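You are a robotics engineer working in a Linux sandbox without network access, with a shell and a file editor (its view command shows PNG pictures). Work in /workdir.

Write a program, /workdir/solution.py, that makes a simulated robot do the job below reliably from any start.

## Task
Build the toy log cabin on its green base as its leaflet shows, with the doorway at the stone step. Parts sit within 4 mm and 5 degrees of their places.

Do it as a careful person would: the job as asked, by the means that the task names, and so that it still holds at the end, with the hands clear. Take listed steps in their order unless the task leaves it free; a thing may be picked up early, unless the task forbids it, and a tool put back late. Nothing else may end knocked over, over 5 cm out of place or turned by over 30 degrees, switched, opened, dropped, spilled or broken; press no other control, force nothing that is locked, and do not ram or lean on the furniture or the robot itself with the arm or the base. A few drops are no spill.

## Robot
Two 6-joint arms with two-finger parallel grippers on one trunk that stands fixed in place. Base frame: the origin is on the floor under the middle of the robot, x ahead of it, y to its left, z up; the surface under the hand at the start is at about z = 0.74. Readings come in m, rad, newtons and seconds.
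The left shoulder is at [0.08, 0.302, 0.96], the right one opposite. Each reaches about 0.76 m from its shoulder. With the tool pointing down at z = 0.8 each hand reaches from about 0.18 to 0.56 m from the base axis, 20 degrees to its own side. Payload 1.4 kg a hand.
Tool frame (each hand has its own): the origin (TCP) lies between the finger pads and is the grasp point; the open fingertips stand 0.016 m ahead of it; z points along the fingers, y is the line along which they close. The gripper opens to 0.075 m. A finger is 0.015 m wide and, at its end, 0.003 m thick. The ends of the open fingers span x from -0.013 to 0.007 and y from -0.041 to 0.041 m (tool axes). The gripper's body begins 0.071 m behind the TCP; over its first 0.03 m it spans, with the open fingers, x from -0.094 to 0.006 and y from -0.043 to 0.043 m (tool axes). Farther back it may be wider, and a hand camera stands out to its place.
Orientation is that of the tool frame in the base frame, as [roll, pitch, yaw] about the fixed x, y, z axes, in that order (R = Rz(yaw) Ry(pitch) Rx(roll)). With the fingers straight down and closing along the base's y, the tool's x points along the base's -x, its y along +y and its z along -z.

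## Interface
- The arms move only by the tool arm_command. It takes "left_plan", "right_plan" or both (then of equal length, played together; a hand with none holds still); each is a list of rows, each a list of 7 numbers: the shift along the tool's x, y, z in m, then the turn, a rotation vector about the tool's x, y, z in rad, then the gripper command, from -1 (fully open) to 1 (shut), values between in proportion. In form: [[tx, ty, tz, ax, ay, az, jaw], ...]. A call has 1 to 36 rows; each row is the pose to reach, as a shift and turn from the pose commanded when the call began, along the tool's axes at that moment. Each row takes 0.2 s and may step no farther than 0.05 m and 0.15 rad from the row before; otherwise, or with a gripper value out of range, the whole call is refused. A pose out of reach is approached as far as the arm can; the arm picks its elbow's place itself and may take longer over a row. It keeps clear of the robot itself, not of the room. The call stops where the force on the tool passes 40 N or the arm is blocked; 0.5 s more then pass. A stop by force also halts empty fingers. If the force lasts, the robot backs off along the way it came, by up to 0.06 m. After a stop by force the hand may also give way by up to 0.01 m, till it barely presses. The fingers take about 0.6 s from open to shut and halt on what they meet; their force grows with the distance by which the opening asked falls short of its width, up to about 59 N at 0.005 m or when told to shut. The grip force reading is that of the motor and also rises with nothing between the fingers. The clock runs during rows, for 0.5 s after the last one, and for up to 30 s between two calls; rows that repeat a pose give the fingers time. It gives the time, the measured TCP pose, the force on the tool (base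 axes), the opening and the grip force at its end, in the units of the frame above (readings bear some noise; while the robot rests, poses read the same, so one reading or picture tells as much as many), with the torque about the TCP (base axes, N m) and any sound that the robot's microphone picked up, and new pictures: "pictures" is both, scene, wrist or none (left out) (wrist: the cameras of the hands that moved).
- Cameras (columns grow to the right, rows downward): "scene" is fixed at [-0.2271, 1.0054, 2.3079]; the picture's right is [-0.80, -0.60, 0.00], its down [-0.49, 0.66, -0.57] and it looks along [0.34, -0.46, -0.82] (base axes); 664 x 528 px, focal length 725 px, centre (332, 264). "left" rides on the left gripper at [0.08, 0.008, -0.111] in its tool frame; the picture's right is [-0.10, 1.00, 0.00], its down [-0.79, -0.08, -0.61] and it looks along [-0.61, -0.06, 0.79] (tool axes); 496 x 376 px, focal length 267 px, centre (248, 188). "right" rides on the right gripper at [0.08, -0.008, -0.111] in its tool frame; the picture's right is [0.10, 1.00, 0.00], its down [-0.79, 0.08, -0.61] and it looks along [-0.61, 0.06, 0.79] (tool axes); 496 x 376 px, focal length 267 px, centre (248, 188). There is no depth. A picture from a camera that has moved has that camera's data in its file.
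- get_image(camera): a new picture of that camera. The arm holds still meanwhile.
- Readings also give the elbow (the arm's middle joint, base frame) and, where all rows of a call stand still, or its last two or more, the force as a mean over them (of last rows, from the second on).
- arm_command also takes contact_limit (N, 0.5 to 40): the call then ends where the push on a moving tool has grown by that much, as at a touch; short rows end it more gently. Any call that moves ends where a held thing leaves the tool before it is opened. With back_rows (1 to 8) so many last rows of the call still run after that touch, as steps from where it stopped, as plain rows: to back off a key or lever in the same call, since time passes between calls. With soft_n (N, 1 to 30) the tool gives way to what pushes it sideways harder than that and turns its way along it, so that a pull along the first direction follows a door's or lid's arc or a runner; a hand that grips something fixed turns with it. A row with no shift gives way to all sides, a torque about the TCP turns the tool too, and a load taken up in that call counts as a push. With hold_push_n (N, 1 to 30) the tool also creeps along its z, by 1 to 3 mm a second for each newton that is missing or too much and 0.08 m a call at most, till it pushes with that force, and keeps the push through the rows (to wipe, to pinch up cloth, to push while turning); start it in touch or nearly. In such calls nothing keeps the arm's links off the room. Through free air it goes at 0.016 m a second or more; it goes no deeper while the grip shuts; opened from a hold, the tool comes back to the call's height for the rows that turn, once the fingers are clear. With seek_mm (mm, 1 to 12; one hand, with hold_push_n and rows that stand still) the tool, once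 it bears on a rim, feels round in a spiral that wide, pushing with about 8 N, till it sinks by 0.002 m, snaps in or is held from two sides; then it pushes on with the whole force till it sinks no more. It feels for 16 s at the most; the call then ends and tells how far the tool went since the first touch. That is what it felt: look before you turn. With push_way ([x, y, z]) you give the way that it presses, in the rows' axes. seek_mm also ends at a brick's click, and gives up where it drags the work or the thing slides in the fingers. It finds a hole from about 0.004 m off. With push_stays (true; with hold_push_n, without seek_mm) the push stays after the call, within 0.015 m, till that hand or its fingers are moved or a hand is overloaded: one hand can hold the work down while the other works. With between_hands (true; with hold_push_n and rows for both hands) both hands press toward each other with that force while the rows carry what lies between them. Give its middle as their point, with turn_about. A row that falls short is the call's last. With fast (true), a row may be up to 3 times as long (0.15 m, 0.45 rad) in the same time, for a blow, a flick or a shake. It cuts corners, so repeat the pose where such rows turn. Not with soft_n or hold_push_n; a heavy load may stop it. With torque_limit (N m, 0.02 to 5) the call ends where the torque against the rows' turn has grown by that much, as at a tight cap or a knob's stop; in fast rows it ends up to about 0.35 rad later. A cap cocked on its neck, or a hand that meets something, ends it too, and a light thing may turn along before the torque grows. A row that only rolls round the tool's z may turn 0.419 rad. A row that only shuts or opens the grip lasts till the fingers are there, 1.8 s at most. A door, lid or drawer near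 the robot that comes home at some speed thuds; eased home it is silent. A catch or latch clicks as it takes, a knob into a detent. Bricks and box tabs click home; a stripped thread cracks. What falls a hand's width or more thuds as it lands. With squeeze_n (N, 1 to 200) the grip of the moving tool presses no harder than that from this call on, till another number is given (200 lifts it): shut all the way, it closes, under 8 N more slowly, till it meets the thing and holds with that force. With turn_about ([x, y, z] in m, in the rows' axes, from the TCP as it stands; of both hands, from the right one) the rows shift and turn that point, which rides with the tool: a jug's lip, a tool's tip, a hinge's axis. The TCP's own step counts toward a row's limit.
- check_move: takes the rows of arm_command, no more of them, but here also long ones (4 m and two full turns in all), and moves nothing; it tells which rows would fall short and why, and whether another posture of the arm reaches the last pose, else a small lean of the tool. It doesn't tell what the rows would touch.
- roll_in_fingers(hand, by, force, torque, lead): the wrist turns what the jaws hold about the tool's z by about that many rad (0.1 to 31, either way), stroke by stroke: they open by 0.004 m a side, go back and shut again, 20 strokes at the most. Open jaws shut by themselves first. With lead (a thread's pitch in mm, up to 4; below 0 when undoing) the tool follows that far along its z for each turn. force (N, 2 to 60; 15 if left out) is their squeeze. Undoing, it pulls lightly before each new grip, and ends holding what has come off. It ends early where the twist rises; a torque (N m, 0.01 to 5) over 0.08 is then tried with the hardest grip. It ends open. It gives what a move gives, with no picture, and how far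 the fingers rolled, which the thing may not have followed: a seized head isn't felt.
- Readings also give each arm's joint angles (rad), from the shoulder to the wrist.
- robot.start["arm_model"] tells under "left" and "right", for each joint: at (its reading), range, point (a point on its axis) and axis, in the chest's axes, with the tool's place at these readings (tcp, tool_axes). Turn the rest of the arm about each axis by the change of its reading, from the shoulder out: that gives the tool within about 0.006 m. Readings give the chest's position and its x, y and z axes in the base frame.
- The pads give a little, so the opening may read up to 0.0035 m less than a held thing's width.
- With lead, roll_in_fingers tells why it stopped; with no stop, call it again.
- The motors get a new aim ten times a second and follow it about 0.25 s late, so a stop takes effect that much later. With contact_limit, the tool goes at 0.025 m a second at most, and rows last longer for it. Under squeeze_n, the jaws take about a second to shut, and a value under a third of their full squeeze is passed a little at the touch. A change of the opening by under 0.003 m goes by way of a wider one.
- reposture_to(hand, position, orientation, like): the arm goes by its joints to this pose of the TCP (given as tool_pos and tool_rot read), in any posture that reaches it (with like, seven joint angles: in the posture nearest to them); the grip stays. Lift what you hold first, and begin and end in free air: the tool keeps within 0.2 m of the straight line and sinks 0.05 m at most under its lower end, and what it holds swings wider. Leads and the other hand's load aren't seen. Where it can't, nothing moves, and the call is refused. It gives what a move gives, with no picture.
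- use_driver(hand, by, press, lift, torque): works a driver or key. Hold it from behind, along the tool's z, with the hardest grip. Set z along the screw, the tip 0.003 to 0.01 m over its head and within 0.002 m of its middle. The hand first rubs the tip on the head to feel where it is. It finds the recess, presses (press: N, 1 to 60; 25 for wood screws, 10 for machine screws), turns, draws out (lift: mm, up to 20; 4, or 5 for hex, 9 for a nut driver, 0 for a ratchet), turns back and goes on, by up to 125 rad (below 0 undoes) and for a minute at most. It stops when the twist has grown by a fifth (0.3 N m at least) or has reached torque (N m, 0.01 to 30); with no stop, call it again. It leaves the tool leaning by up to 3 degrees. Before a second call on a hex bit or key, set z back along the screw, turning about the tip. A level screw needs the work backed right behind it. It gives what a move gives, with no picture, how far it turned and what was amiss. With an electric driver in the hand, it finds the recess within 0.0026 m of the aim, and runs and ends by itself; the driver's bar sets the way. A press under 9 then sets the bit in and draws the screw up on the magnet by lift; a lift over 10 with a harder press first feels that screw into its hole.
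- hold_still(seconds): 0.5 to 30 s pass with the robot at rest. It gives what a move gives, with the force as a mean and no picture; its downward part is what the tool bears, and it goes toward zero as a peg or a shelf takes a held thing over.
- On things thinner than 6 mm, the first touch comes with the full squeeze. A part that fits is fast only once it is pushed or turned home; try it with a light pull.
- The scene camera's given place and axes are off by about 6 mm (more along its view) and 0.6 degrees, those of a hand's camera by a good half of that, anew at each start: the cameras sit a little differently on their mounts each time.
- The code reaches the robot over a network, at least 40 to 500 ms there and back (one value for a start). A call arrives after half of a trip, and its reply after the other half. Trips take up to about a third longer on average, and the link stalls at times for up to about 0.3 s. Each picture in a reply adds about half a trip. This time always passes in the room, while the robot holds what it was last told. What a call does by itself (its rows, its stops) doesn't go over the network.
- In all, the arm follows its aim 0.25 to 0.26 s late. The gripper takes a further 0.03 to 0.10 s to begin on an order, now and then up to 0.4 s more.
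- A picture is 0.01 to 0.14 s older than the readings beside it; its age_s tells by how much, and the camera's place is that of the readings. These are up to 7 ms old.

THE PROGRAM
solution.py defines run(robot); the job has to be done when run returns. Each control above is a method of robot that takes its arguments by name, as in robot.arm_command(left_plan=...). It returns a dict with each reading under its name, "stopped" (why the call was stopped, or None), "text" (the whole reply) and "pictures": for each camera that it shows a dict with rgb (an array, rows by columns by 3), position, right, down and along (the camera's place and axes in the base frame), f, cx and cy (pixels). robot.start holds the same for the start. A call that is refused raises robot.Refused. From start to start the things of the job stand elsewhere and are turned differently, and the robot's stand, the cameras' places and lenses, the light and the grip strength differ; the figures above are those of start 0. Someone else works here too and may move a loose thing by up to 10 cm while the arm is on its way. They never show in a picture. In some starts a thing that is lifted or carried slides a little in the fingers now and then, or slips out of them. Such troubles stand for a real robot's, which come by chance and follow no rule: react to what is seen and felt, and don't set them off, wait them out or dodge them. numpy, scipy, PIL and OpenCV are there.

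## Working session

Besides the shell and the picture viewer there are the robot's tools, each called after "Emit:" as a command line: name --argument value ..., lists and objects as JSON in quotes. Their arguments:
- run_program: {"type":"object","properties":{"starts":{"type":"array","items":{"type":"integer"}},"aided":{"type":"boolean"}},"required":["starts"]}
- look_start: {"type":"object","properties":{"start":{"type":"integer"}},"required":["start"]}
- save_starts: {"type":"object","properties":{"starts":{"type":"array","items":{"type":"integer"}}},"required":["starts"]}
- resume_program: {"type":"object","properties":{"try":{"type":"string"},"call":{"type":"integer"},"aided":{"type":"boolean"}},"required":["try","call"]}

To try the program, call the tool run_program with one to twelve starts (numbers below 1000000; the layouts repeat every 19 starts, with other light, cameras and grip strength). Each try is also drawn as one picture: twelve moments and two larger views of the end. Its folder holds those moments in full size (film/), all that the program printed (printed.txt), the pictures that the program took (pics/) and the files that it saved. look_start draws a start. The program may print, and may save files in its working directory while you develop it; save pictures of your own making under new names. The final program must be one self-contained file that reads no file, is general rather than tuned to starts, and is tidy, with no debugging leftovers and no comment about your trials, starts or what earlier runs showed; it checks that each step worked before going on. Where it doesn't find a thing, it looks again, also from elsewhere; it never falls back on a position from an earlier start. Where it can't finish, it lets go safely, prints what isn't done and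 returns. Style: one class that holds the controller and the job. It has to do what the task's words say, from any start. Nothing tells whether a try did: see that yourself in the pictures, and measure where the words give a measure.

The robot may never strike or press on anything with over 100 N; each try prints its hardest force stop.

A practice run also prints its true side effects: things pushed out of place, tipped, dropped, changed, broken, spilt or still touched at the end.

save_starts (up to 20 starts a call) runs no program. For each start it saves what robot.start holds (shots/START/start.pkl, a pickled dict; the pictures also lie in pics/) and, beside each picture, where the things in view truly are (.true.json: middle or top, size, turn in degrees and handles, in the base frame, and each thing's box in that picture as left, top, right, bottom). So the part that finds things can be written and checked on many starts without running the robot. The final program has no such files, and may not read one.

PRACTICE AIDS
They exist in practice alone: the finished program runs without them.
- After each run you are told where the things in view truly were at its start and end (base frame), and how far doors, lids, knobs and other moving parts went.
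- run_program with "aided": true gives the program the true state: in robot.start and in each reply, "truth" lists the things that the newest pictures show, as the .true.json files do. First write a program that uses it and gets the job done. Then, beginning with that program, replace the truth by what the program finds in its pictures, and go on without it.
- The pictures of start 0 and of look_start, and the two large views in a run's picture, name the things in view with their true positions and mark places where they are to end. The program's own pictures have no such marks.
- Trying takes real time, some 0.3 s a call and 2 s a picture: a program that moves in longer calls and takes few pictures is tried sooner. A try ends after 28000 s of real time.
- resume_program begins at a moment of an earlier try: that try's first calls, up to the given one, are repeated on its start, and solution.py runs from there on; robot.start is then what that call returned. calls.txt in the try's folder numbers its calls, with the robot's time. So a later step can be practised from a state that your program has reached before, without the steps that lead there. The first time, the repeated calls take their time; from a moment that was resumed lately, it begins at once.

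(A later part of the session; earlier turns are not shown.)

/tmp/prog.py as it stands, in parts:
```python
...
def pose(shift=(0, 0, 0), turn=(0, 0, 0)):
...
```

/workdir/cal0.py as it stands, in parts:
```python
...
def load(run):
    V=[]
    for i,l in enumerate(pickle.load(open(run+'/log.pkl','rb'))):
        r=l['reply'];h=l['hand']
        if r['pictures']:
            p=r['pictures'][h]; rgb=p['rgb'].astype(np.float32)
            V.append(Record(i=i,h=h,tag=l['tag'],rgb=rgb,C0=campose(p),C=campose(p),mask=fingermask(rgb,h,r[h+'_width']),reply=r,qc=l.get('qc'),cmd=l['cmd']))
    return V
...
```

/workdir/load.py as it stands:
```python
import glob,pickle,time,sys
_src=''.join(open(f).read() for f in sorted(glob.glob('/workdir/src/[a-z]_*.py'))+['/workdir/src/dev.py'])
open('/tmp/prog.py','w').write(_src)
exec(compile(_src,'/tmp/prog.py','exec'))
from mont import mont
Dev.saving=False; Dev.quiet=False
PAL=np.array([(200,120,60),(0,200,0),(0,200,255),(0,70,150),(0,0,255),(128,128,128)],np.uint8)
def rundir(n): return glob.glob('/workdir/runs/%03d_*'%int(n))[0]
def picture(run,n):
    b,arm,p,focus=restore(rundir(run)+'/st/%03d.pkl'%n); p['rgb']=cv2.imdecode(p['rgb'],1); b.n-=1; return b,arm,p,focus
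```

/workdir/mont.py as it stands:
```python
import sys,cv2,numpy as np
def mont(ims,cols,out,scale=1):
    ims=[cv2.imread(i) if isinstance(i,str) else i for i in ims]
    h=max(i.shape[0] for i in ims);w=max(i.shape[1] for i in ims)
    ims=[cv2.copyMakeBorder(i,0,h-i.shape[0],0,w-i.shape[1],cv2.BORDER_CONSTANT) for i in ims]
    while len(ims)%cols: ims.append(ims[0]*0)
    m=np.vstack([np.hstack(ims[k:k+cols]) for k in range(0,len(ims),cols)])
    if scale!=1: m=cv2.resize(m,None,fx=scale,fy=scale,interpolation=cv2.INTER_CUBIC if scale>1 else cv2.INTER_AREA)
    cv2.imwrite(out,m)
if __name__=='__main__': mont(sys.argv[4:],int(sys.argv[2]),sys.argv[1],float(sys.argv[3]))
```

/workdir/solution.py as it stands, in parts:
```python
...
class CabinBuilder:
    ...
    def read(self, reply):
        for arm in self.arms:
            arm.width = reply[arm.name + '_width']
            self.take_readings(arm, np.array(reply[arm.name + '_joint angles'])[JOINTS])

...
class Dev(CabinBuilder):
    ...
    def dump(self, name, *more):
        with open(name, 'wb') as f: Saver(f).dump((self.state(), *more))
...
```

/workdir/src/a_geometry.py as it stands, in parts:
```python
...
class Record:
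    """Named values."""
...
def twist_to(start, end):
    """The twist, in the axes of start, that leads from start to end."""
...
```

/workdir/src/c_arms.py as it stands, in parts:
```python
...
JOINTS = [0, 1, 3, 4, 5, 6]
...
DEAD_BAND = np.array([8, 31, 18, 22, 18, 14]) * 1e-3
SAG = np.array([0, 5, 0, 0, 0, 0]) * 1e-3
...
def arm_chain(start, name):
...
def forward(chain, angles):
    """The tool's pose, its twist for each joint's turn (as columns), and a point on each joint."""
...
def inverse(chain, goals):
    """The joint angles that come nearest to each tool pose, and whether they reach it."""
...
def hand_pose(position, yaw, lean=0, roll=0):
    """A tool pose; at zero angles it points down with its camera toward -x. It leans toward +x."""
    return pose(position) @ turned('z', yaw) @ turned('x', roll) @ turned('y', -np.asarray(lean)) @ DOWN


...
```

```bash
cd /workdir && (cat src/a_geometry.py src/c_arms.py; cat <<'E'

import pickle
def run(robot):
    ch=arm_chain(robot.start,'left'); log=[]
    S=Record(c=np.array(robot.start['left_joint angles'])[JOINTS])
    def go(cs,tag,**kw):
        cs=np.array(cs); T=forward(ch,np.vstack([S.c,cs]))[0]
        r=robot.arm_command(left_plan=np.c_[twist_to(T[0],T[1:]),-np.ones(len(cs))].tolist(),**kw)
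        S.c=cs[-1]; q=np.array(r['left_joint angles'])[JOINTS]
        log.append((tag,cs,q,{k:v for k,v in r.items() if k!='pictures'})); return q
    c0=inverse(ch,hand_pose((0.44,0.03,0.88),-60,10))[0]
    go(np.linspace(S.c,c0,25)[1:],'to')
    I=np.eye(6)*1e-3
    def ramp(v,n,tag):
        for k in list(range(1,n+1))+list(range(n-1,-n-1,-1)): go([c0+v*k],tag)
        go([c0],tag)
    ramp(I[1]*3.5,16,'j2')
    ramp(I[2]*3+I[0]*1.5,12,'j3+j1')
    ramp(I[3]*3+I[4]*2.5+I[5]*2,12,'j456')
    go([c0+DEAD_BAND*2]*2,'kick')
    for _ in range(3): go([S.c]*8,'rest')
    r=robot.hold_still(seconds=4); log.append(('hold',S.c[None],np.array(r['left_joint angles'])[JOINTS],{}))
    rng=np.random.default_rng(0)
    for name,amps,hold in (('d1',np.linspace(1.3,0.7,8),1),('d2',np.linspace(1.15,0.75,6),2),('d3',np.linspace(1.8,0.8,12),1)):
        for t in range(6):
            c=c0+rng.uniform(-10,10,6)*1e-3; s=np.sign(c-S.c)
            go([c+DEAD_BAND*a*s*(-1)**i for i,a in enumerate(amps) for _ in range(hold)]+[c],name)
    pickle.dump(log,open('log.pkl','wb'))
E
) > solution.py; python3 -c "import solution"
```

```text
(no output)
```

Emit:
run_program --starts '[5]'

```text
start 5: the program crashed; ended at 126 s after 130 calls; force stops 0; side effects: none; picture: runs/009_start5/film.png
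truly, at the start (base frame, m): cabin base middle [0.399, 0.023, 0.756], turned -84.0 degrees; short log middle [0.3, 0.503, 0.75], turned -159.0 degrees; short log middle [0.422, 0.373, 0.75], turned -147.0 degrees; long log middle [0.29, 0.27, 0.75], turned -81.0 degrees; medium log middle [0.321, -0.14, 0.75], turned 8.0 degrees; medium log middle [0.332, -0.214, 0.75], turned 0.0 degrees; short log middle [0.341, 0.442, 0.75], turned -34.0 degrees; short log middle [0.526, 0.42, 0.75], turned -63.0 degrees; long log middle [0.345, 0.273, 0.75], turned -93.0 degrees; medium log middle [0.334, -0.264, 0.75], turned 4.0 degrees; medium log middle [0.322, -0.316, 0.75], turned -3.0 degrees; long log middle [0.504, 0.276, 0.75], turned -92.0 degrees; long log middle [0.421, 0.241, 0.75], turned -80.0 degrees; gable middle [0.388, -0.359, 0.765], turned 89.0 degrees; roof panel middle [0.465, -0.224, 0.749], turned -84.0 degrees; gable middle [0.308, -0.479, 0.765], turned -33.0 degrees
truly, at the end (base frame, m): cabin base middle [0.399, 0.023, 0.756], turned -84.0 degrees; short log middle [0.3, 0.503, 0.75], turned -159.0 degrees; short log middle [0.422, 0.373, 0.75], turned -147.0 degrees; long log middle [0.29, 0.27, 0.75], turned -81.0 degrees; medium log middle [0.321, -0.14, 0.75], turned 8.0 degrees; medium log middle [0.332, -0.214, 0.75], turned 0.0 degrees; short log middle [0.341, 0.442, 0.75], turned -34.0 degrees; short log middle [0.526, 0.42, 0.75], turned -63.0 degrees; long log middle [0.345, 0.273, 0.75], turned -93.0 degrees; medium log middle [0.334, -0.264, 0.75], turned 4.0 degrees; medium log middle [0.322, -0.316, 0.75], turned -3.0 degrees; long log middle [0.504, 0.276, 0.75], turned -92.0 degrees; long log middle [0.421, 0.241, 0.75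], turned -80.0 degrees; gable middle [0.388, -0.359, 0.765], turned 89.0 degrees; roof panel middle [0.465, -0.224, 0.749], turned -84.0 degrees; gable middle [0.308, -0.479, 0.765], turned -33.0 degrees
Traceback (most recent call last):
  File "solution.py", line 341, in run
    go([c+DEAD_BAND*a*s*(-1)**i for i,a in enumerate(amps) for _ in range(hold)]+[c],name)
    ~~^^^^^^^^^^^^^^^^^^^^^^^^^^^^^^^^^^^^^^^^^^^^^^^^^^^^^^^^^^^^^^^^^^^^^^^^^^^^^^^^^^^^
  File "solution.py", line 322, in go
    r=robot.arm_command(left_plan=np.c_[twist_to(T[0],T[1:]),-np.ones(len(cs))].tolist(),**kw)
Refused: row 1 steps farther than a row can; nothing moved
```

```bash
cd /workdir && head -5 runs/009_start5/calls.txt; python3 - <<'E'
s=open('solution.py').read()
s=s.replace("log.append((tag,cs,q,{k:v for k,v in r.items() if k!='pictures'})); return q","log.append((tag,cs,q,{k:v for k,v in r.items() if k!='pictures'})); pickle.dump(log,open('log.pkl','wb')); return q")
s=s.replace("+[c],name)","+[c],name,fast=True)")
open('solution.py','w').write(s)
E
```

```text
1 5.4 s arm_command
2 6.3 s arm_command
3 7.2 s arm_command
4 8.1 s arm_command
5 8.9 s arm_command
```

Emit:
run_program --starts '[5]'

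```text
start 5: the program ran to its end; ended at 179 s after 147 calls; force stops 0; side effects: none; picture: runs/010_start5/film.png
truly, at the start (base frame, m): cabin base middle [0.399, 0.023, 0.756], turned -84.0 degrees; short log middle [0.3, 0.503, 0.75], turned -159.0 degrees; short log middle [0.422, 0.373, 0.75], turned -147.0 degrees; long log middle [0.29, 0.27, 0.75], turned -81.0 degrees; medium log middle [0.321, -0.14, 0.75], turned 8.0 degrees; medium log middle [0.332, -0.214, 0.75], turned 0.0 degrees; short log middle [0.341, 0.442, 0.75], turned -34.0 degrees; short log middle [0.526, 0.42, 0.75], turned -63.0 degrees; long log middle [0.345, 0.273, 0.75], turned -93.0 degrees; medium log middle [0.334, -0.264, 0.75], turned 4.0 degrees; medium log middle [0.322, -0.316, 0.75], turned -3.0 degrees; long log middle [0.504, 0.276, 0.75], turned -92.0 degrees; long log middle [0.421, 0.241, 0.75], turned -80.0 degrees; gable middle [0.388, -0.359, 0.765], turned 89.0 degrees; roof panel middle [0.465, -0.224, 0.749], turned -84.0 degrees; gable middle [0.308, -0.479, 0.765], turned -33.0 degrees
truly, at the end (base frame, m): cabin base middle [0.399, 0.023, 0.756], turned -84.0 degrees; short log middle [0.3, 0.503, 0.75], turned -159.0 degrees; short log middle [0.422, 0.373, 0.75], turned -147.0 degrees; long log middle [0.29, 0.27, 0.75], turned -81.0 degrees; medium log middle [0.321, -0.14, 0.75], turned 8.0 degrees; medium log middle [0.332, -0.214, 0.75], turned 0.0 degrees; short log middle [0.341, 0.442, 0.75], turned -34.0 degrees; short log middle [0.526, 0.42, 0.75], turned -63.0 degrees; long log middle [0.345, 0.273, 0.75], turned -93.0 degrees; medium log middle [0.334, -0.264, 0.75], turned 4.0 degrees; medium log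 middle [0.322, -0.316, 0.75], turned -3.0 degrees; long log middle [0.504, 0.276, 0.75], turned -92.0 degrees; long log middle [0.421, 0.241, 0.75], turned -80.0 degrees; gable middle [0.388, -0.359, 0.765], turned 89.0 degrees; roof panel middle [0.465, -0.224, 0.749], turned -84.0 degrees; gable middle [0.308, -0.479, 0.765], turned -33.0 degrees
```

```bash
cd /workdir && cat > a3.py <<'E'
import pickle,numpy as np,sys,glob
np.set_printoptions(linewidth=220,formatter={'float':lambda v:'%6.1f'%v})
log=pickle.load(open(glob.glob('runs/%03d_*'%int(sys.argv[1]))[0]+'/log.pkl','rb'))
c0=log[0][1][-1]; last=None
for tag,cs,q,r in log:
    if len(sys.argv)<3 or tag in sys.argv[2:]: print('%5s'%tag,'q',(q-c0)*1e3,'e',(cs[-1]-q)*1e3, r.get('clock'), r.get('stopped') or '')
E
python3 a3.py 10
```

```text
   to q [  -5.9  -24.0   19.1   17.1   12.5   17.9] e [   5.9   24.0  -19.1  -17.1  -12.5  -17.9] 5.5 
   j2 q [  -5.9  -24.0   19.1   10.1   10.5   12.9] e [   5.9   27.5  -19.1  -10.1  -10.5  -12.9] 6.3 
   j2 q [  -5.9  -21.0   19.1    8.1   10.5   14.9] e [   5.9   28.0  -19.1   -8.1  -10.5  -14.9] 7.2 
   j2 q [  -5.9  -17.0   19.1    8.1   10.5   10.9] e [   5.9   27.5  -19.1   -8.1  -10.5  -10.9] 8.1 
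   j2 q [  -5.9  -10.0   15.1    8.1   10.5    9.9] e [   5.9   24.0  -15.1   -8.1  -10.5   -9.9] 8.9 
   j2 q [  -5.9  -10.0   13.1    8.1   10.5   10.9] e [   5.9   27.5  -13.1   -8.1  -10.5  -10.9] 9.8 
   j2 q [  -5.9  -10.0   17.1    5.1   10.5    9.9] e [   5.9   31.0  -17.1   -5.1  -10.5   -9.9] 10.8 
   j2 q [  -5.9    0.0   10.1    5.1   10.5    9.9] e [   5.9   24.5  -10.1   -5.1  -10.5   -9.9] 11.6 
   j2 q [  -5.9    0.0   10.1    5.1   10.5    9.9] e [   5.9   28.0  -10.1   -5.1  -10.5   -9.9] 12.5 
   j2 q [  -3.9    5.0   12.1    5.1    9.5    9.9] e [   3.9   26.5  -12.1   -5.1   -9.5   -9.9] 13.5 
   j2 q [  -3.9    5.0   10.1    5.1    9.5    9.9] e [   3.9   30.0  -10.1   -5.1   -9.5   -9.9] 14.5 
   j2 q [  -3.9   17.0   10.1    3.1    9.5    9.9] e [   3.9   21.5  -10.1   -3.1   -9.5   -9.9] 15.4 
   j2 q [  -3.9   19.0    8.1    3.1    9.5    9.9] e [   3.9   23.0   -8.1   -3.1   -9.5   -9.9] 16.2 
   j2 q [  -3.9   21.0    8.1    3.1    9.5    9.9] e [   3.9   24.5   -8.1   -3.1   -9.5   -9.9] 17.1 
   j2 q [  -3.9   21.0    6.1    3.1    9.5    9.9] e [   3.9   28.0   -6.1   -3.1   -9.5   -9.9] 17.9 
   j2 q [  -3.9   31.0   10.1    3.1    9.5    9.9] e [   3.9   21.5  -10.1   -3.1   -9.5   -9.9] 18.8 
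   j2 q [  -3.9   33.0   10.1    3.1    9.5    9.9] e [   3.9   23.0  -10.1   -3.1   -9.5   -9.9] 19.7 
   j2 q [  -2.9   35.0    8.1    3.1    9.5    9.9] e [   2.9   17.5   -8.1   -3.1   -9.5   -9.9] 20.5 
   j2 q [  -3.9   33.0    8.1    3.1    9.5    9.9] e [   3.9   16.0   -8.1   -3.1   -9.5   -9.9] 21.4 
   j2 q [  -3.9   33.0    8.1    3.1    9.5    9.9] e [   3.9   12.5   -8.1   -3.1   -9.5   -9.9] 22.2 
   j2 q [  -3.9   35.0    6.1    3.1    9.5    9.9] e [   3.9    7.0   -6.1   -3.1   -9.5   -9.9] 23.1 
   j2 q [  -3.9   33.0    6.1    5.1    9.5    9.9] e [   3.9    5.5   -6.1   -5.1   -9.5   -9.9] 23.9 
   j2 q [  -2.9   33.0    6.1    5.1    9.5    9.9] e [   2.9    2.0   -6.1   -5.1   -9.5   -9.9] 24.8 
   j2 q [  -2.9   33.0    5.1    5.1    9.5    9.9] e [   2.9   -1.5   -5.1   -5.1   -9.5   -9.9] 25.6 
   j2 q [  -2.9   33.0    5.1    5.1    9.5    9.9] e [   2.9   -5.0   -5.1   -5.1   -9.5   -9.9] 26.5 
   j2 q [  -2.9   33.0    5.1    5.1    9.5    9.9] e [   2.9   -8.5   -5.1   -5.1   -9.5   -9.9] 27.4 
   j2 q [  -2.9   33.0    3.1    5.1    9.5    9.9] e [   2.9  -12.0   -3.1   -5.1   -9.5   -9.9] 28.2 
   j2 q [  -2.9   33.0    5.1    5.1    9.5    9.9] e [   2.9  -15.5   -5.1   -5.1   -9.5   -9.9] 29.1 
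   j2 q [  -2.9   31.0    5.1    5.1    9.5    9.9] e [   2.9  -17.0   -5.1   -5.1   -9.5   -9.9] 30.0 
   j2 q [  -2.9   33.0    3.1    5.1    9.5    9.9] e [   2.9  -22.5   -3.1   -5.1   -9.5   -9.9] 30.9 
   j2 q [  -2.9   31.0    3.1    5.1    9.5    9.9] e [   2.9  -24.0   -3.1   -5.1   -9.5   -9.9] 31.7 
   j2 q [  -2.9   31.0    3.1    5.1    9.5    9.9] e [   2.9  -27.5   -3.1   -5.1   -9.5   -9.9] 32.6 
   j2 q [  -2.9   31.0    1.1    6.1    9.5    9.9] e [   2.9  -31.0   -1.1   -6.1   -9.5   -9.9] 33.5 
   j2 q [  -2.9   31.0    1.1    6.1    9.5    9.9] e [   2.9  -34.5   -1.1   -6.1   -9.5   -9.9] 34.4 
   j2 q [  -2.9   30.0    3.1    6.1    9.5    9.9] e [   2.9  -37.0   -3.1   -6.1   -9.5   -9.9] 35.2 
   j2 q [  -2.9   24.0    0.1    6.1    9.5    9.9] e [   2.9  -34.5   -0.1   -6.1   -9.5   -9.9] 36.1 
   j2 q [  -2.9   23.0    0.1    6.1    9.5    9.9] e [   2.9  -37.0   -0.1   -6.1   -9.5   -9.9] 37.0 
   j2 q [  -2.9   23.0    1.1    6.1    9.5    9.9] e [   2.9  -40.5   -1.1   -6.1   -9.5   -9.9] 37.9 
   j2 q [  -2.9   21.0    0.1    6.1    9.5    9.9] e [   2.9  -42.0   -0.1   -6.1   -9.5   -9.9] 38.7 
   j2 q [  -3.9   17.0    0.1    6.1    9.5    9.9] e [   3.9  -41.5   -0.1   -6.1   -9.5   -9.9] 39.6 
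   j2 q [  -2.9    4.0   -1.9    8.1    9.5    9.9] e [   2.9  -32.0    1.9   -8.1   -9.5   -9.9] 40.5 
   j2 q [  -2.9    2.0    0.1    8.1    9.5    9.9] e [   2.9  -33.5   -0.1   -8.1   -9.5   -9.9] 41.3 
   j2 q [  -3.9    2.0    0.1    8.1    9.5    9.9] e [   3.9  -37.0   -0.1   -8.1   -9.5   -9.9] 42.2 
   j2 q [  -2.9    0.0    0.1    8.1    9.5    9.9] e [   2.9  -38.5   -0.1   -8.1   -9.5   -9.9] 43.0 
   j2 q [  -2.9   -5.0   -1.9    8.1    9.5    9.9] e [   2.9  -37.0    1.9   -8.1   -9.5   -9.9] 43.9 
   j2 q [  -2.9  -10.0   -1.9    8.1    9.5    9.9] e [   2.9  -35.5    1.9   -8.1   -9.5   -9.9] 44.8 
   j2 q [  -2.9  -10.0   -1.9    8.1    9.5    9.9] e [   2.9  -39.0    1.9   -8.1   -9.5   -9.9] 45.6 
   j2 q [  -2.9  -10.0    0.1    8.1    9.5    9.9] e [   2.9  -42.5   -0.1   -8.1   -9.5   -9.9] 46.5 
   j2 q [  -2.9  -21.0   -1.9    8.1    9.5    9.9] e [   2.9  -35.0    1.9   -8.1   -9.5   -9.9] 47.4 
   j2 q [  -0.9  -17.0    0.1    6.1    9.5    9.9] e [   0.9   17.0   -0.1   -6.1   -9.5   -9.9] 48.2 
j3+j1 q [  -0.9  -17.0    1.1    6.1    9.5    9.9] e [   2.4   17.0    1.9   -6.1   -9.5   -9.9] 49.1 
j3+j1 q [  -0.9  -17.0    5.1    5.1    9.5    9.9] e [   3.9   17.0    0.9   -5.1   -9.5   -9.9] 50.0 
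j3+j1 q [  -0.9  -17.0    3.1    5.1    9.5    9.9] e [   5.4   17.0    5.9   -5.1   -9.5   -9.9] 50.9 
j3+j1 q [  -0.9  -17.0    3.1    5.1    9.5    9.9] e [   6.9   17.0    8.9   -5.1   -9.5   -9.9] 51.7 
j3+j1 q [  -0.9  -17.0    5.1    5.1    7.5    9.9] e [   8.4   17.0    9.9   -5.1   -7.5   -9.9] 52.6 
j3+j1 q [   1.1  -17.0   10.1    5.1    7.5    9.9] e [   7.9   17.0    7.9   -5.1   -7.5   -9.9] 53.6 
j3+j1 q [   4.1  -16.0    8.1    5.1    9.5    9.9] e [   6.4   16.0   12.9   -5.1   -9.5   -9.9] 54.4 
j3+j1 q [   4.1  -16.0   15.1    5.1    7.5    9.9] e [   7.9   16.0    8.9   -5.1   -7.5   -9.9] 55.3 
j3+j1 q [   4.1  -16.0   13.1    5.1    7.5    9.9] e [   9.4   16.0   13.9   -5.1   -7.5   -9.9] 56.1 
j3+j1 q [   6.1  -16.0   13.1    5.1    7.5    9.9] e [   8.9   16.0   16.9   -5.1   -7.5   -9.9] 57.0 
j3+j1 q [   6.1  -16.0   13.1    5.1    7.5    9.9] e [  10.4   16.0   19.9   -5.1   -7.5   -9.9] 57.9 
j3+j1 q [   6.1  -16.0   13.1    5.1    7.5    9.9] e [  11.9   16.0   22.9   -5.1   -7.5   -9.9] 58.7 
j3+j1 q [   6.1  -16.0   13.1    5.1    7.5    9.9] e [  10.4   16.0   19.9   -5.1   -7.5   -9.9] 59.6 
j3+j1 q [   8.1  -16.0   15.1    5.1    7.5    9.9] e [   6.9   16.0   14.9   -5.1   -7.5   -9.9] 60.4 
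j3+j1 q [   6.1  -16.0   15.1    5.1    7.5    9.9] e [   7.4   16.0   11.9   -5.1   -7.5   -9.9] 61.3 
j3+j1 q [   8.1  -16.0   15.1    5.1    7.5    7.9] e [   3.9   16.0    8.9   -5.1   -7.5   -7.9] 62.2 
j3+j1 q [   8.1  -16.0   15.1    5.1    9.5    9.9] e [   2.4   16.0    5.9   -5.1   -9.5   -9.9] 63.1 
j3+j1 q [   6.1  -14.0   15.1    5.1    7.5    9.9] e [   2.9   14.0    2.9   -5.1   -7.5   -9.9] 64.0 
j3+j1 q [   6.1  -16.0   15.1    5.1    7.5    9.9] e [   1.4   16.0   -0.1   -5.1   -7.5   -9.9] 64.8 
j3+j1 q [   6.1  -16.0   15.1    5.1    7.5    7.9] e [  -0.1   16.0   -3.1   -5.1   -7.5   -7.9] 65.7 
j3+j1 q [   4.1  -16.0   15.1    5.1    7.5    7.9] e [   0.4   16.0   -6.1   -5.1   -7.5   -7.9] 66.5 
j3+j1 q [   3.1  -16.0   15.1    5.1    7.5    7.9] e [  -0.1   16.0   -9.1   -5.1   -7.5   -7.9] 67.4 
j3+j1 q [   3.1  -16.0   17.1    5.1    7.5    7.9] e [  -1.6   16.0  -14.1   -5.1   -7.5   -7.9] 68.2 
j3+j1 q [   1.1  -16.0   10.1    5.1    7.5    7.9] e [  -1.1   16.0  -10.1   -5.1   -7.5   -7.9] 69.1 
j3+j1 q [   1.1  -16.0   10.1    3.1    7.5    7.9] e [  -2.6   16.0  -13.1   -3.1   -7.5   -7.9] 70.0 
j3+j1 q [   1.1  -16.0    6.1    5.1    7.5    7.9] e [  -4.1   16.0  -12.1   -5.1   -7.5   -7.9] 70.8 
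j3+j1 q [   1.1  -16.0    8.1    3.1    7.5    7.9] e [  -5.6   16.0  -17.1   -3.1   -7.5   -7.9] 71.7 
j3+j1 q [   1.1  -16.0    1.1    3.1    7.5    7.9] e [  -7.1   16.0  -13.1   -3.1   -7.5   -7.9] 72.6 
j3+j1 q [  -0.9  -16.0   -5.9    3.1    7.5    7.9] e [  -6.6   16.0   -9.1   -3.1   -7.5   -7.9] 73.4 
j3+j1 q [  -0.9  -16.0   -5.9    3.1    7.5    7.9] e [  -8.1   16.0  -12.1   -3.1   -7.5   -7.9] 74.3 
j3+j1 q [  -0.9  -16.0   -6.9    3.1    7.5    7.9] e [  -9.6   16.0  -14.1   -3.1   -7.5   -7.9] 75.2 
j3+j1 q [  -2.9  -16.0  -13.9    3.1    7.5    7.9] e [  -9.1   16.0  -10.1   -3.1   -7.5   -7.9] 76.0 
j3+j1 q [  -5.9  -16.0  -13.9    3.1    7.5    7.9] e [  -7.6   16.0  -13.1   -3.1   -7.5   -7.9] 76.9 
j3+j1 q [  -7.9  -16.0  -17.9    3.1    7.5    7.9] e [  -7.1   16.0  -12.1   -3.1   -7.5   -7.9] 77.7 
j3+j1 q [  -7.9  -16.0  -19.9    3.1    7.5    7.9] e [  -8.6   16.0  -13.1   -3.1   -7.5   -7.9] 78.6 
j3+j1 q [ -10.9  -16.0  -22.9    3.1    7.5    7.9] e [  -7.1   16.0  -13.1   -3.1   -7.5   -7.9] 79.5 
j3+j1 q [  -3.9  -14.0  -19.9    5.1    7.5    7.9] e [   3.9   14.0   19.9   -5.1   -7.5   -7.9] 80.3 
 j456 q [  -3.9  -14.0  -12.9    5.1    7.5    7.9] e [   3.9   14.0   12.9   -2.1   -5.0   -5.9] 81.2 
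 j456 q [  -3.9  -14.0   -5.9    5.1    9.5    7.9] e [   3.9   14.0    5.9    0.9   -4.5   -3.9] 82.1 
 j456 q [  -3.9  -14.0    3.1    5.1    9.5    7.9] e [   3.9   14.0   -3.1    3.9   -2.0   -1.9] 82.9 
 j456 q [  -3.9  -14.0    5.1    5.1    7.5    9.9] e [   3.9   14.0   -5.1    6.9    2.5   -1.9] 83.8 
 j456 q [  -3.9  -14.0    3.1    6.1    9.5    9.9] e [   3.9   14.0   -3.1    8.9    3.0    0.1] 84.6 
 j456 q [  -3.9  -14.0    3.1    6.1    9.5    9.9] e [   3.9   14.0   -3.1   11.9    5.5    2.1] 85.5 
 j456 q [  -3.9  -14.0    5.1    6.1   10.5    9.9] e [   3.9   14.0   -5.1   14.9    7.0    4.1] 86.4 
 j456 q [  -3.9  -14.0    5.1    6.1   10.5    9.9] e [   3.9   14.0   -5.1   17.9    9.5    6.1] 87.3 
 j456 q [  -3.9  -12.0    5.1    6.1   10.5    9.9] e [   3.9   12.0   -5.1   20.9   12.0    8.1] 88.1 
 j456 q [  -3.9  -14.0    5.1   13.1   10.5    9.9] e [   3.9   14.0   -5.1   16.9   14.5   10.1] 89.0 
 j456 q [  -3.9  -14.0    5.1   13.1   10.5    9.9] e [   3.9   14.0   -5.1   19.9   17.0   12.1] 89.8 
 j456 q [  -3.9  -14.0    6.1   19.1   14.5    9.9] e [   3.9   14.0   -6.1   16.9   15.5   14.1] 90.7 
 j456 q [  -3.9  -12.0    6.1   22.1   14.5    9.9] e [   3.9   12.0   -6.1   10.9   13.0   12.1] 91.5 
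 j456 q [  -3.9  -14.0    6.1   20.1   12.5    9.9] e [   3.9   14.0   -6.1    9.9   12.5   10.1] 92.4 
 j456 q [  -3.9  -12.0    6.1   20.1   12.5    9.9] e [   3.9   12.0   -6.1    6.9   10.0    8.1] 93.3 
 j456 q [  -3.9  -12.0    5.1   20.1   12.5    9.9] e [   3.9   12.0   -5.1    3.9    7.5    6.1] 94.1 
 j456 q [  -3.9  -12.0    5.1   20.1   12.5    9.9] e [   3.9   12.0   -5.1    0.9    5.0    4.1] 95.0 
 j456 q [  -3.9  -12.0    6.1   20.1   12.5    9.9] e [   3.9   12.0   -6.1   -2.1    2.5    2.1] 95.9 
 j456 q [  -3.9  -12.0    5.1   20.1   12.5    9.9] e [   3.9   12.0   -5.1   -5.1    0.0    0.1] 96.7 
 j456 q [  -3.9  -12.0    5.1   20.1   12.5    9.9] e [   3.9   12.0   -5.1   -8.1   -2.5   -1.9] 97.6 
 j456 q [  -3.9  -12.0    5.1   20.1   10.5    7.9] e [   3.9   12.0   -5.1  -11.1   -3.0   -1.9] 98.5 
 j456 q [  -3.9  -12.0    6.1   19.1   10.5    7.9] e [   3.9   12.0   -6.1  -13.1   -5.5   -3.9] 99.4 
 j456 q [  -3.9  -12.0    6.1   19.1   10.5    9.9] e [   3.9   12.0   -6.1  -16.1   -8.0   -7.9] 100.2 
 j456 q [  -3.9  -12.0    5.1   10.1    9.5    7.9] e [   3.9   12.0   -5.1  -10.1   -9.5   -7.9] 101.1 
 j456 q [  -2.9  -12.0    5.1    5.1    9.5    7.9] e [   2.9   12.0   -5.1   -8.1  -12.0   -9.9] 102.0 
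 j456 q [  -2.9  -12.0    5.1    5.1    9.5    7.9] e [   2.9   12.0   -5.1  -11.1  -14.5  -11.9] 102.8 
 j456 q [  -3.9  -12.0    5.1    5.1    3.5    7.9] e [   3.9   12.0   -5.1  -14.1  -11.0  -13.9] 103.8 
 j456 q [  -2.9  -12.0    6.1    3.1    3.5    7.9] e [   2.9   12.0   -6.1  -15.1  -13.5  -15.9] 104.7 
 j456 q [  -2.9  -12.0    5.1   -1.9    3.5    7.9] e [   2.9   12.0   -5.1  -13.1  -16.0  -17.9] 105.5 
 j456 q [  -2.9  -12.0    5.1   -3.9    0.5    5.9] e [   2.9   12.0   -5.1  -14.1  -15.5  -17.9] 106.4 
 j456 q [  -2.9  -12.0    5.1   -6.9   -4.5    0.9] e [   2.9   12.0   -5.1  -14.1  -13.0  -14.9] 107.2 
 j456 q [  -2.9  -12.0    6.1   -6.9   -4.5    0.9] e [   2.9   12.0   -6.1  -17.1  -15.5  -16.9] 108.1 
 j456 q [  -2.9  -12.0    5.1  -13.9   -4.5   -4.1] e [   2.9   12.0   -5.1  -13.1  -18.0  -13.9] 109.0 
 j456 q [  -2.9  -12.0    6.1  -13.9   -6.5   -4.1] e [   2.9   12.0   -6.1  -16.1  -18.5  -15.9] 109.8 
 j456 q [  -2.9  -12.0    5.1  -19.9  -13.5   -4.1] e [   2.9   12.0   -5.1  -13.1  -14.0  -17.9] 110.7 
 j456 q [  -2.9  -12.0    5.1  -27.9  -15.5  -10.1] e [   2.9   12.0   -5.1   -8.1  -14.5  -13.9] 111.6 
 j456 q [  -2.9  -10.0    5.1  -26.9  -11.5  -10.1] e [   2.9   10.0   -5.1   26.9   11.5   10.1] 112.5 
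 kick q [   8.1   30.0   45.1   19.1   19.5   14.9] e [   7.9   32.0   -9.1   24.9   16.5   13.1] 113.5 
 rest q [   8.1   30.0   47.1   19.1   21.5   14.9] e [   7.9   32.0  -11.1   24.9   14.5   13.1] 115.8 
 rest q [   8.1   31.0   47.1   19.1   21.5   16.9] e [   7.9   31.0  -11.1   24.9   14.5   11.1] 118.0 
 rest q [  10.1   31.0   47.1   19.1   21.5   16.9] e [   5.9   31.0  -11.1   24.9   14.5   11.1] 120.3 
 hold q [  10.1   31.0   48.1   19.1   21.5   16.9] e [   5.9   31.0  -12.1   24.9   14.5   11.1] None 
   d1 q [   3.1   14.0   -5.9   -1.9   14.5   14.9] e [  -0.3  -18.6   -3.2   -7.8   -8.2   -6.7] 127.4 
   d1 q [   4.1   14.0   12.1    8.1   10.5   -3.1] e [  -1.9   -9.4  -11.2    0.6   -4.1   -6.9] 130.0 
   d1 q [   6.1    5.0   20.1   -5.9   10.5   -1.1] e [   1.1  -14.4  -15.5   -0.6   -3.2    1.9] 132.5 
   d1 q [  -2.9    4.0    6.1   -8.9    7.5   -3.1] e [  -1.1   -5.6  -15.5    1.3   -4.0    6.0] 134.9 
   d1 q [   1.1    5.0   17.1    3.1    7.5   -1.1] e [   1.2   -7.4   -7.1    6.5   -3.7    4.1] 137.4 
   d1 q [   1.1    4.0   12.1    0.1    5.5   -3.1] e [   2.7   -6.2  -19.4    4.3   -4.9   -0.7] 139.9 
   d2 q [  -2.9   14.0   22.1   -3.9    2.5   -4.1] e [   2.7   -6.2  -13.4    1.0   -1.0    0.5] 143.1 
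   d2 q [   1.1   -5.0   17.1    0.1   -4.5    2.9] e [   0.8    1.7  -19.2    7.7   -0.9   -0.5] 146.4 
   d2 q [  -7.9    7.0   20.1   -6.9    7.5   -8.1] e [  -0.4   -0.4  -14.3    1.6    0.1   -0.8] 149.7 
   d2 q [  -7.9   -7.0    6.1    6.1   -6.5  -11.1] e [   4.7   -0.0   -7.1   -0.2    1.2    2.1] 153.0 
   d2 q [  -3.9   -3.0    8.1    0.1   -6.5   -1.1] e [   2.0   -3.1  -16.3    1.5    2.5    4.5] 156.2 
   d2 q [  -3.9   12.0    3.1  -12.9    0.5    7.9] e [  -2.1   -3.2   -5.8    5.0    2.1    0.6] 159.5 
   d3 q [  -2.9   12.0   17.1   -3.9    2.5   10.9] e [   1.7   -2.9  -17.1    2.4   -0.0   -1.0] 162.8 
   d3 q [   3.1    7.0   12.1    0.1    0.5    7.9] e [   5.9   -7.8   -6.9   -0.2    0.1   -2.2] 166.1 
   d3 q [  -2.9    5.0   13.1    5.1   -6.5    7.9] e [   1.2   -0.3   -8.8    3.5   -1.2   -3.4] 169.3 
   d3 q [   4.1    7.0   10.1    0.1    3.5    9.9] e [   4.5    2.3  -19.8    7.1    6.2   -0.8] 172.6 
   d3 q [  -7.9    7.0   24.1   -1.9   -1.5   -1.1] e [   0.9    2.4  -16.3    8.3    1.1   -4.3] 175.9 
   d3 q [   1.1    7.0    3.1    0.1   -3.5    2.9] e [   5.0    1.4   -7.7    0.6    2.4    5.7] 179.1 
```

```bash
cd /workdir && cat > a4.py <<'E'
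from load import *
np.set_printoptions(linewidth=220,formatter={'float':lambda v:'%6.2f'%v})
log=pickle.load(open(rundir(10)+'/log.pkl','rb'))
start=pickle.load(open('shots/5/start.pkl','rb')); ch=arm_chain(start,'left')
L=[l for l in log if l[3]]
E=np.array([cs[-1]-q for _,cs,q,r in L]); F=np.array([r['left_contact_force'] for *_,r in L]); M=np.array([r['left_moment'] for *_,r in L])
T,tw,_=forward(ch,L[0][2]); Jv=T[:3,:3]@tw[:3]; Jw=T[:3,:3]@tw[3:]
A=np.c_[E,np.ones(len(E))]
K=np.linalg.lstsq(A,np.c_[F,M],rcond=None)[0]
print(K.T); print((A@K-np.c_[F,M]).std(0))
print('pinv'); print(np.linalg.pinv(Jv.T)); print(np.linalg.pinv(Jv[:,:3].T))
tau=-F@Jv[:,:3]
K=np.linalg.lstsq(A,tau,rcond=None)[0]; print(K.T,(A@K-tau).std(0))
for (tag,cs,q,r),e,t in list(zip(L,E,tau)):
    # tool pose reading -> joints
    from scipy.spatial.transform import Rotation as R
    P=pose(r['left_tool_pos']); P[:3,:3]=R.from_euler('xyz',r['left_tool_rot']).as_matrix()
    d=twist_to(forward(ch,q)[0],P)
    if tag in('j3+j1','kick','to') or 80<r['clock']<88: print(tag,e*1e3,t,d*1e3)
E
python3 a4.py
```

```text
[[172.83 -187.40 220.56 133.64 -104.71 149.35   0.81]
 [ 25.12 134.42 -157.87 -95.17  66.08 -90.49  -0.68]
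 [ 46.86  45.14 113.76  32.56 -124.51 133.13   0.18]
 [  0.90   0.10  -0.51  -3.92  -4.45   0.55   0.01]
 [  1.85   0.10  -1.05  -3.92   2.56   0.02  -0.01]
 [ -0.64   0.02  -0.21   0.57  -2.68  -5.06  -0.01]]
[  3.51   2.51   1.27   0.03   0.04   0.03]
pinv
[[ -1.11   0.77  -1.40  -2.11   0.39  -0.25]
 [ -1.56  -0.53   0.99   1.48   0.57  -0.03]
 [  0.01  -2.08  -0.34   0.98   0.03   0.07]]
[[ -1.27   2.16  -3.83]
 [ -1.77  -1.51   2.67]
 [  0.00  -2.72   0.79]]
[[ 54.81   1.41  -1.54  -0.75  -2.61   5.14  -0.04]
 [ 29.85   2.74  69.99  26.43 -63.78  71.30   0.16]
 [ 43.67 -47.79  97.46  49.99 -62.37  77.41   0.32]] [  0.26   0.86   1.39]
to [  5.94  23.97 -19.07 -17.14 -12.45 -17.93] [  0.22  -1.85  -3.85] [ -0.31   0.25  -0.36  -1.32  -0.54  -1.64]
j3+j1 [  2.44  16.97   1.93  -6.14  -9.45  -9.93] [  0.36   0.93   0.69] [ -0.37   0.37  -0.17   0.24  -1.20  -0.26]
j3+j1 [  3.94  16.97   0.93  -5.14  -9.45  -9.93] [  0.49   0.20  -0.57] [ -0.59  -0.18  -0.25  -0.58  -0.97   1.92]
j3+j1 [  5.44  16.97   5.93  -5.14  -9.45  -9.93] [  0.46   0.74   0.16] [ -0.12  -0.44   0.18   0.20   0.86   1.80]
j3+j1 [  6.94  16.97   8.93  -5.14  -9.45  -9.93] [  0.30   1.84   1.54] [ -0.14  -0.58   0.28   0.20   0.86   1.80]
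j3+j1 [  8.44  16.97   9.93  -5.14  -7.45  -9.93] [  0.31   0.54  -0.16] [ -0.54  -0.43   0.03  -0.42  -0.19   1.92]
j3+j1 [  7.94  16.97   7.93  -5.14  -7.45  -9.93] [  0.51   0.18  -0.38] [ -0.15   0.33   0.11  -0.72   0.23   0.30]
j3+j1 [  6.44  15.97  12.93  -5.14  -9.45  -9.93] [  0.37   1.54   1.27] [ -0.07  -0.36   0.06   1.51   0.37   0.24]
j3+j1 [  7.94  15.97   8.93  -5.14  -7.45  -9.93] [  0.66  -1.07  -2.67] [ -0.16   0.12  -0.19  -0.06  -0.28   0.70]
j3+j1 [  9.44  15.97  13.93  -5.14  -7.45  -9.93] [  0.35  -0.03  -1.36] [  0.22  -0.18   0.25   0.72   1.56   0.58]
j3+j1 [  8.94  15.97  16.93  -5.14  -7.45  -9.93] [  0.67   1.46   1.22] [  0.01   0.09   0.29   0.72   0.56   0.57]
j3+j1 [ 10.44  15.97  19.93  -5.14  -7.45  -9.93] [  0.67   0.99   0.62] [  0.06  -0.14   0.48   0.72   1.56   0.58]
j3+j1 [ 11.94  15.97  22.93  -5.14  -7.45  -9.93] [  0.39   1.05   0.96] [  0.01  -0.41   0.59   1.05   1.55   2.55]
j3+j1 [ 10.44  15.97  19.93  -5.14  -7.45  -9.93] [  0.21   1.38   1.10] [ -0.01  -0.55   0.70   1.05   1.55   2.55]
j3+j1 [  6.94  15.97  14.93  -5.14  -7.45  -9.93] [  0.26  -0.42  -1.44] [ -0.01   0.24   0.39  -0.06  -0.28   0.70]
j3+j1 [  7.44  15.97  11.93  -5.14  -7.45  -9.93] [ -0.33  -0.26  -1.78] [ -0.28  -0.55   0.54   0.27   1.71   2.68]
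j3+j1 [  3.94  15.97   8.93  -5.14  -7.45  -7.93] [ -0.19   0.54  -0.15] [  0.03   0.29   0.39  -0.06   1.72  -1.29]
j3+j1 [  2.44  15.97   5.93  -5.14  -9.45  -9.93] [  0.67   0.05  -1.21] [  0.00   0.12   0.51   1.78   0.94   0.71]
j3+j1 [  2.94  13.97   2.93  -5.14  -7.45  -9.93] [ -0.06   0.71   0.29] [ -0.56  -0.13  -0.41  -0.51  -0.12   2.81]
j3+j1 [  1.44  15.97  -0.07  -5.14  -7.45  -9.93] [  0.25   0.06  -0.54] [ -0.17  -0.14   0.52   0.27   1.71   2.68]
j3+j1 [ -0.06  15.97  -3.07  -5.14  -7.45  -7.93] [  0.07  -1.49  -3.00] [  0.21   0.11   0.46  -0.06   1.72  -1.29]
j3+j1 [  0.44  15.97  -6.07  -5.14  -7.45  -7.93] [ -0.39  -0.43  -1.63] [ -0.19  -0.07   0.63  -0.06  -0.28  -1.30]
j3+j1 [ -0.06  15.97  -9.07  -5.14  -7.45  -7.93] [ -0.26  -0.73  -1.89] [ -0.19  -0.03   0.63   0.10  -0.28  -0.31]
j3+j1 [ -1.56  15.97 -14.07  -5.14  -7.45  -7.93] [  0.24  -1.94  -4.04] [ -0.59   0.14   0.29  -0.68  -2.12  -0.19]
j3+j1 [ -1.06  15.97 -10.07  -5.14  -7.45  -7.93] [ -0.08  -0.87  -1.74] [ -0.28  -0.14   0.39   0.23  -0.70   0.34]
j3+j1 [ -2.56  15.97 -13.07  -3.14  -7.45  -7.93] [ -0.50  -2.39  -4.34] [  0.20  -0.20   0.30  -0.16   1.15  -0.78]
j3+j1 [ -4.06  15.97 -12.07  -5.14  -7.45  -7.93] [ -0.20   0.38  -0.22] [  0.03  -0.01   0.55   0.62   1.98  -0.91]
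j3+j1 [ -5.56  15.97 -17.07  -3.14  -7.45  -7.93] [ -0.53  -2.36  -4.33] [ -0.03   0.14   0.15  -0.20  -0.03   0.06]
j3+j1 [ -7.06  15.97 -13.07  -3.14  -7.45  -7.93] [ -0.23  -2.17  -4.07] [ -0.09   0.31   0.02  -0.46   1.40  -0.42]
j3+j1 [ -6.56  15.97  -9.07  -3.14  -7.45  -7.93] [ -0.72  -0.64  -1.32] [ -0.30  -0.50   0.24   0.65  -0.19   1.02]
j3+j1 [ -8.06  15.97 -12.07  -3.14  -7.45  -7.93] [ -0.41  -2.30  -4.00] [ -0.51  -0.24  -0.02  -0.35  -0.20   1.02]
j3+j1 [ -9.56  15.97 -14.07  -3.14  -7.45  -7.93] [ -0.46  -1.75  -3.49] [ -0.54  -0.27   0.04   0.04  -0.28   0.94]
j3+j1 [ -9.06  15.97 -10.07  -3.14  -7.45  -7.93] [ -0.32  -1.85  -3.72] [ -0.44   0.08   0.02  -1.22   0.15   0.41]
j3+j1 [ -7.56  15.97 -13.07  -3.14  -7.45  -7.93] [ -0.96  -0.51  -1.64] [ -0.67  -0.43   0.06  -1.02   1.13   1.41]
j3+j1 [ -7.06  15.97 -12.07  -3.14  -7.45  -7.93] [ -0.51  -1.85  -3.58] [ -0.50   0.01  -0.24  -1.45  -0.20   1.07]
j3+j1 [ -8.56  15.97 -13.07  -3.14  -7.45  -7.93] [ -0.26  -0.69  -1.87] [  0.05   0.16   0.08  -1.07   1.67  -1.01]
j3+j1 [ -7.06  15.97 -13.07  -3.14  -7.45  -7.93] [ -0.45  -0.15  -0.38] [ -0.18  -0.10   0.10  -1.49   0.39   0.68]
j3+j1 [  3.94  13.97  19.93  -5.14  -7.45  -7.93] [ -0.28   1.45   1.46] [  0.08  -0.00   0.46  -0.63   1.00  -0.71]
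j456 [  3.94  13.97  12.93  -2.14  -4.95  -5.93] [ -0.06   1.57   1.48] [  0.27   0.01   0.43   0.44   1.59  -1.15]
j456 [  3.94  13.97   5.93   0.86  -4.45  -3.93] [  0.24   1.43   1.64] [ -0.10  -0.16   0.42   0.37   1.39  -1.61]
j456 [  3.94  13.97  -3.07   3.86  -1.95  -1.93] [  0.40   1.73   2.17] [ -0.31  -0.11   0.38   0.85   0.12  -0.98]
j456 [  3.94  13.97  -5.07   6.86   2.55  -1.93] [  0.08  -0.35  -1.35] [ -0.25   0.39   0.25  -0.12   0.08  -0.82]
j456 [  3.94  13.97  -3.07   8.86   3.05   0.07] [  0.72   0.85   0.92] [ -0.23   0.01   0.57   0.11   0.22  -0.88]
j456 [  3.94  13.97  -3.07  11.86   5.55   2.07] [  0.02   1.82   2.35] [ -0.00  -0.12   0.73   0.46   2.20   1.10]
j456 [  3.94  13.97  -5.07  14.86   7.05   4.07] [  0.52  -0.18  -0.25] [ -0.13   0.11   0.35   0.60   1.97   1.24]
j456 [  3.94  13.97  -5.07  17.86   9.55   6.07] [  0.52   0.35  -0.05] [ -0.08   0.02   0.34   0.60   1.97   1.24]
kick [  7.94  31.97  -9.07  24.86  16.55  13.07] [  0.46   0.76   0.36] [ -0.10  -0.03   0.06  -0.91   0.19   1.09]
```

```bash
cd /workdir && (cat src/a_geometry.py src/c_arms.py; cat <<'E'

import pickle
def run(robot):
    ch=arm_chain(robot.start,'left'); log=[]
    S=Record(c=np.array(robot.start['left_joint angles'])[JOINTS])
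    def keep(tag,cs,r):
        S.q=np.array(r['left_joint angles'])[JOINTS]
        log.append((tag,cs,S.q,{k:v for k,v in r.items() if k!='pictures'})); pickle.dump(log,open('log.pkl','wb'))
    def go(cs,tag,**kw):
        cs=np.array(cs); T=forward(ch,np.vstack([S.c,cs]))[0]
        r=robot.arm_command(left_plan=np.c_[twist_to(T[0],T[1:]),-np.ones(len(cs))].tolist(),**kw)
        S.c=cs[-1]; keep(tag,cs,r)
    c0=inverse(ch,hand_pose((0.44,0.03,0.88),-60,10))[0]
    go(np.linspace(S.c,c0,25)[1:],'to')
    I=np.eye(6)*1e-3
    for s in (1,-1,1):
        c=c0+I[2]*30*s
        go([c],'step')
        for _ in range(2): keep('hold',S.c[None],robot.hold_still(seconds=1))
        for _ in range(2): go([c],'rest')
        for k in range(4): go([c+I[5]*(-1)**k*0.5],'j6')
        for k in range(4): go([c+I[3]*(-1)**k*10],'j4')
        for k in range(4): go([c+I[1]*(-1)**k*25],'j2')
    rng=np.random.default_rng(0)
    for t in range(36):
        want=rng.uniform(3,12,6)*rng.choice([-1,1],6)*1e-3*[0.5,0,0,1,1,1]
        if t%4==3: want=I[1]*15*(-1)**(t//4)
        hold=np.where(want==0,S.q,S.q+want)
        go([hold+np.sign(want)*np.array([8,31,18,17,16,14])*1e-3-SAG],'n%d'%t); log[-1][3]['want']=want
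    go([S.q-SAG],'end')
E
) > solution.py; python3 -c "import solution"
```

```text
(no output)
```

Emit:
run_program --starts '[5]'

```text
start 5: the program ran to its end; ended at 88 s after 89 calls; force stops 0; side effects: none; picture: runs/011_start5/film.png
truly, at the start (base frame, m): cabin base middle [0.399, 0.023, 0.756], turned -84.0 degrees; short log middle [0.3, 0.503, 0.75], turned -159.0 degrees; short log middle [0.422, 0.373, 0.75], turned -147.0 degrees; long log middle [0.29, 0.27, 0.75], turned -81.0 degrees; medium log middle [0.321, -0.14, 0.75], turned 8.0 degrees; medium log middle [0.332, -0.214, 0.75], turned 0.0 degrees; short log middle [0.341, 0.442, 0.75], turned -34.0 degrees; short log middle [0.526, 0.42, 0.75], turned -63.0 degrees; long log middle [0.345, 0.273, 0.75], turned -93.0 degrees; medium log middle [0.334, -0.264, 0.75], turned 4.0 degrees; medium log middle [0.322, -0.316, 0.75], turned -3.0 degrees; long log middle [0.504, 0.276, 0.75], turned -92.0 degrees; long log middle [0.421, 0.241, 0.75], turned -80.0 degrees; gable middle [0.388, -0.359, 0.765], turned 89.0 degrees; roof panel middle [0.465, -0.224, 0.749], turned -84.0 degrees; gable middle [0.308, -0.479, 0.765], turned -33.0 degrees
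truly, at the end (base frame, m): cabin base middle [0.399, 0.023, 0.756], turned -84.0 degrees; short log middle [0.3, 0.503, 0.75], turned -159.0 degrees; short log middle [0.422, 0.373, 0.75], turned -147.0 degrees; long log middle [0.29, 0.27, 0.75], turned -81.0 degrees; medium log middle [0.321, -0.14, 0.75], turned 8.0 degrees; medium log middle [0.332, -0.214, 0.75], turned 0.0 degrees; short log middle [0.341, 0.442, 0.75], turned -34.0 degrees; short log middle [0.526, 0.42, 0.75], turned -63.0 degrees; long log middle [0.345, 0.273, 0.75], turned -93.0 degrees; medium log middle [0.334, -0.264, 0.75], turned 4.0 degrees; medium log middle [0.322, -0.316, 0.75], turned -3.0 degrees; long log middle [0.504, 0.276, 0.75], turned -92.0 degrees; long log middle [0.421, 0.241, 0.75], turned -80.0 degrees; gable middle [0.388, -0.359, 0.765], turned 89.0 degrees; roof panel middle [0.465, -0.224, 0.749], turned -84.0 degrees; gable middle [0.308, -0.479, 0.765], turned -33.0 degrees
```

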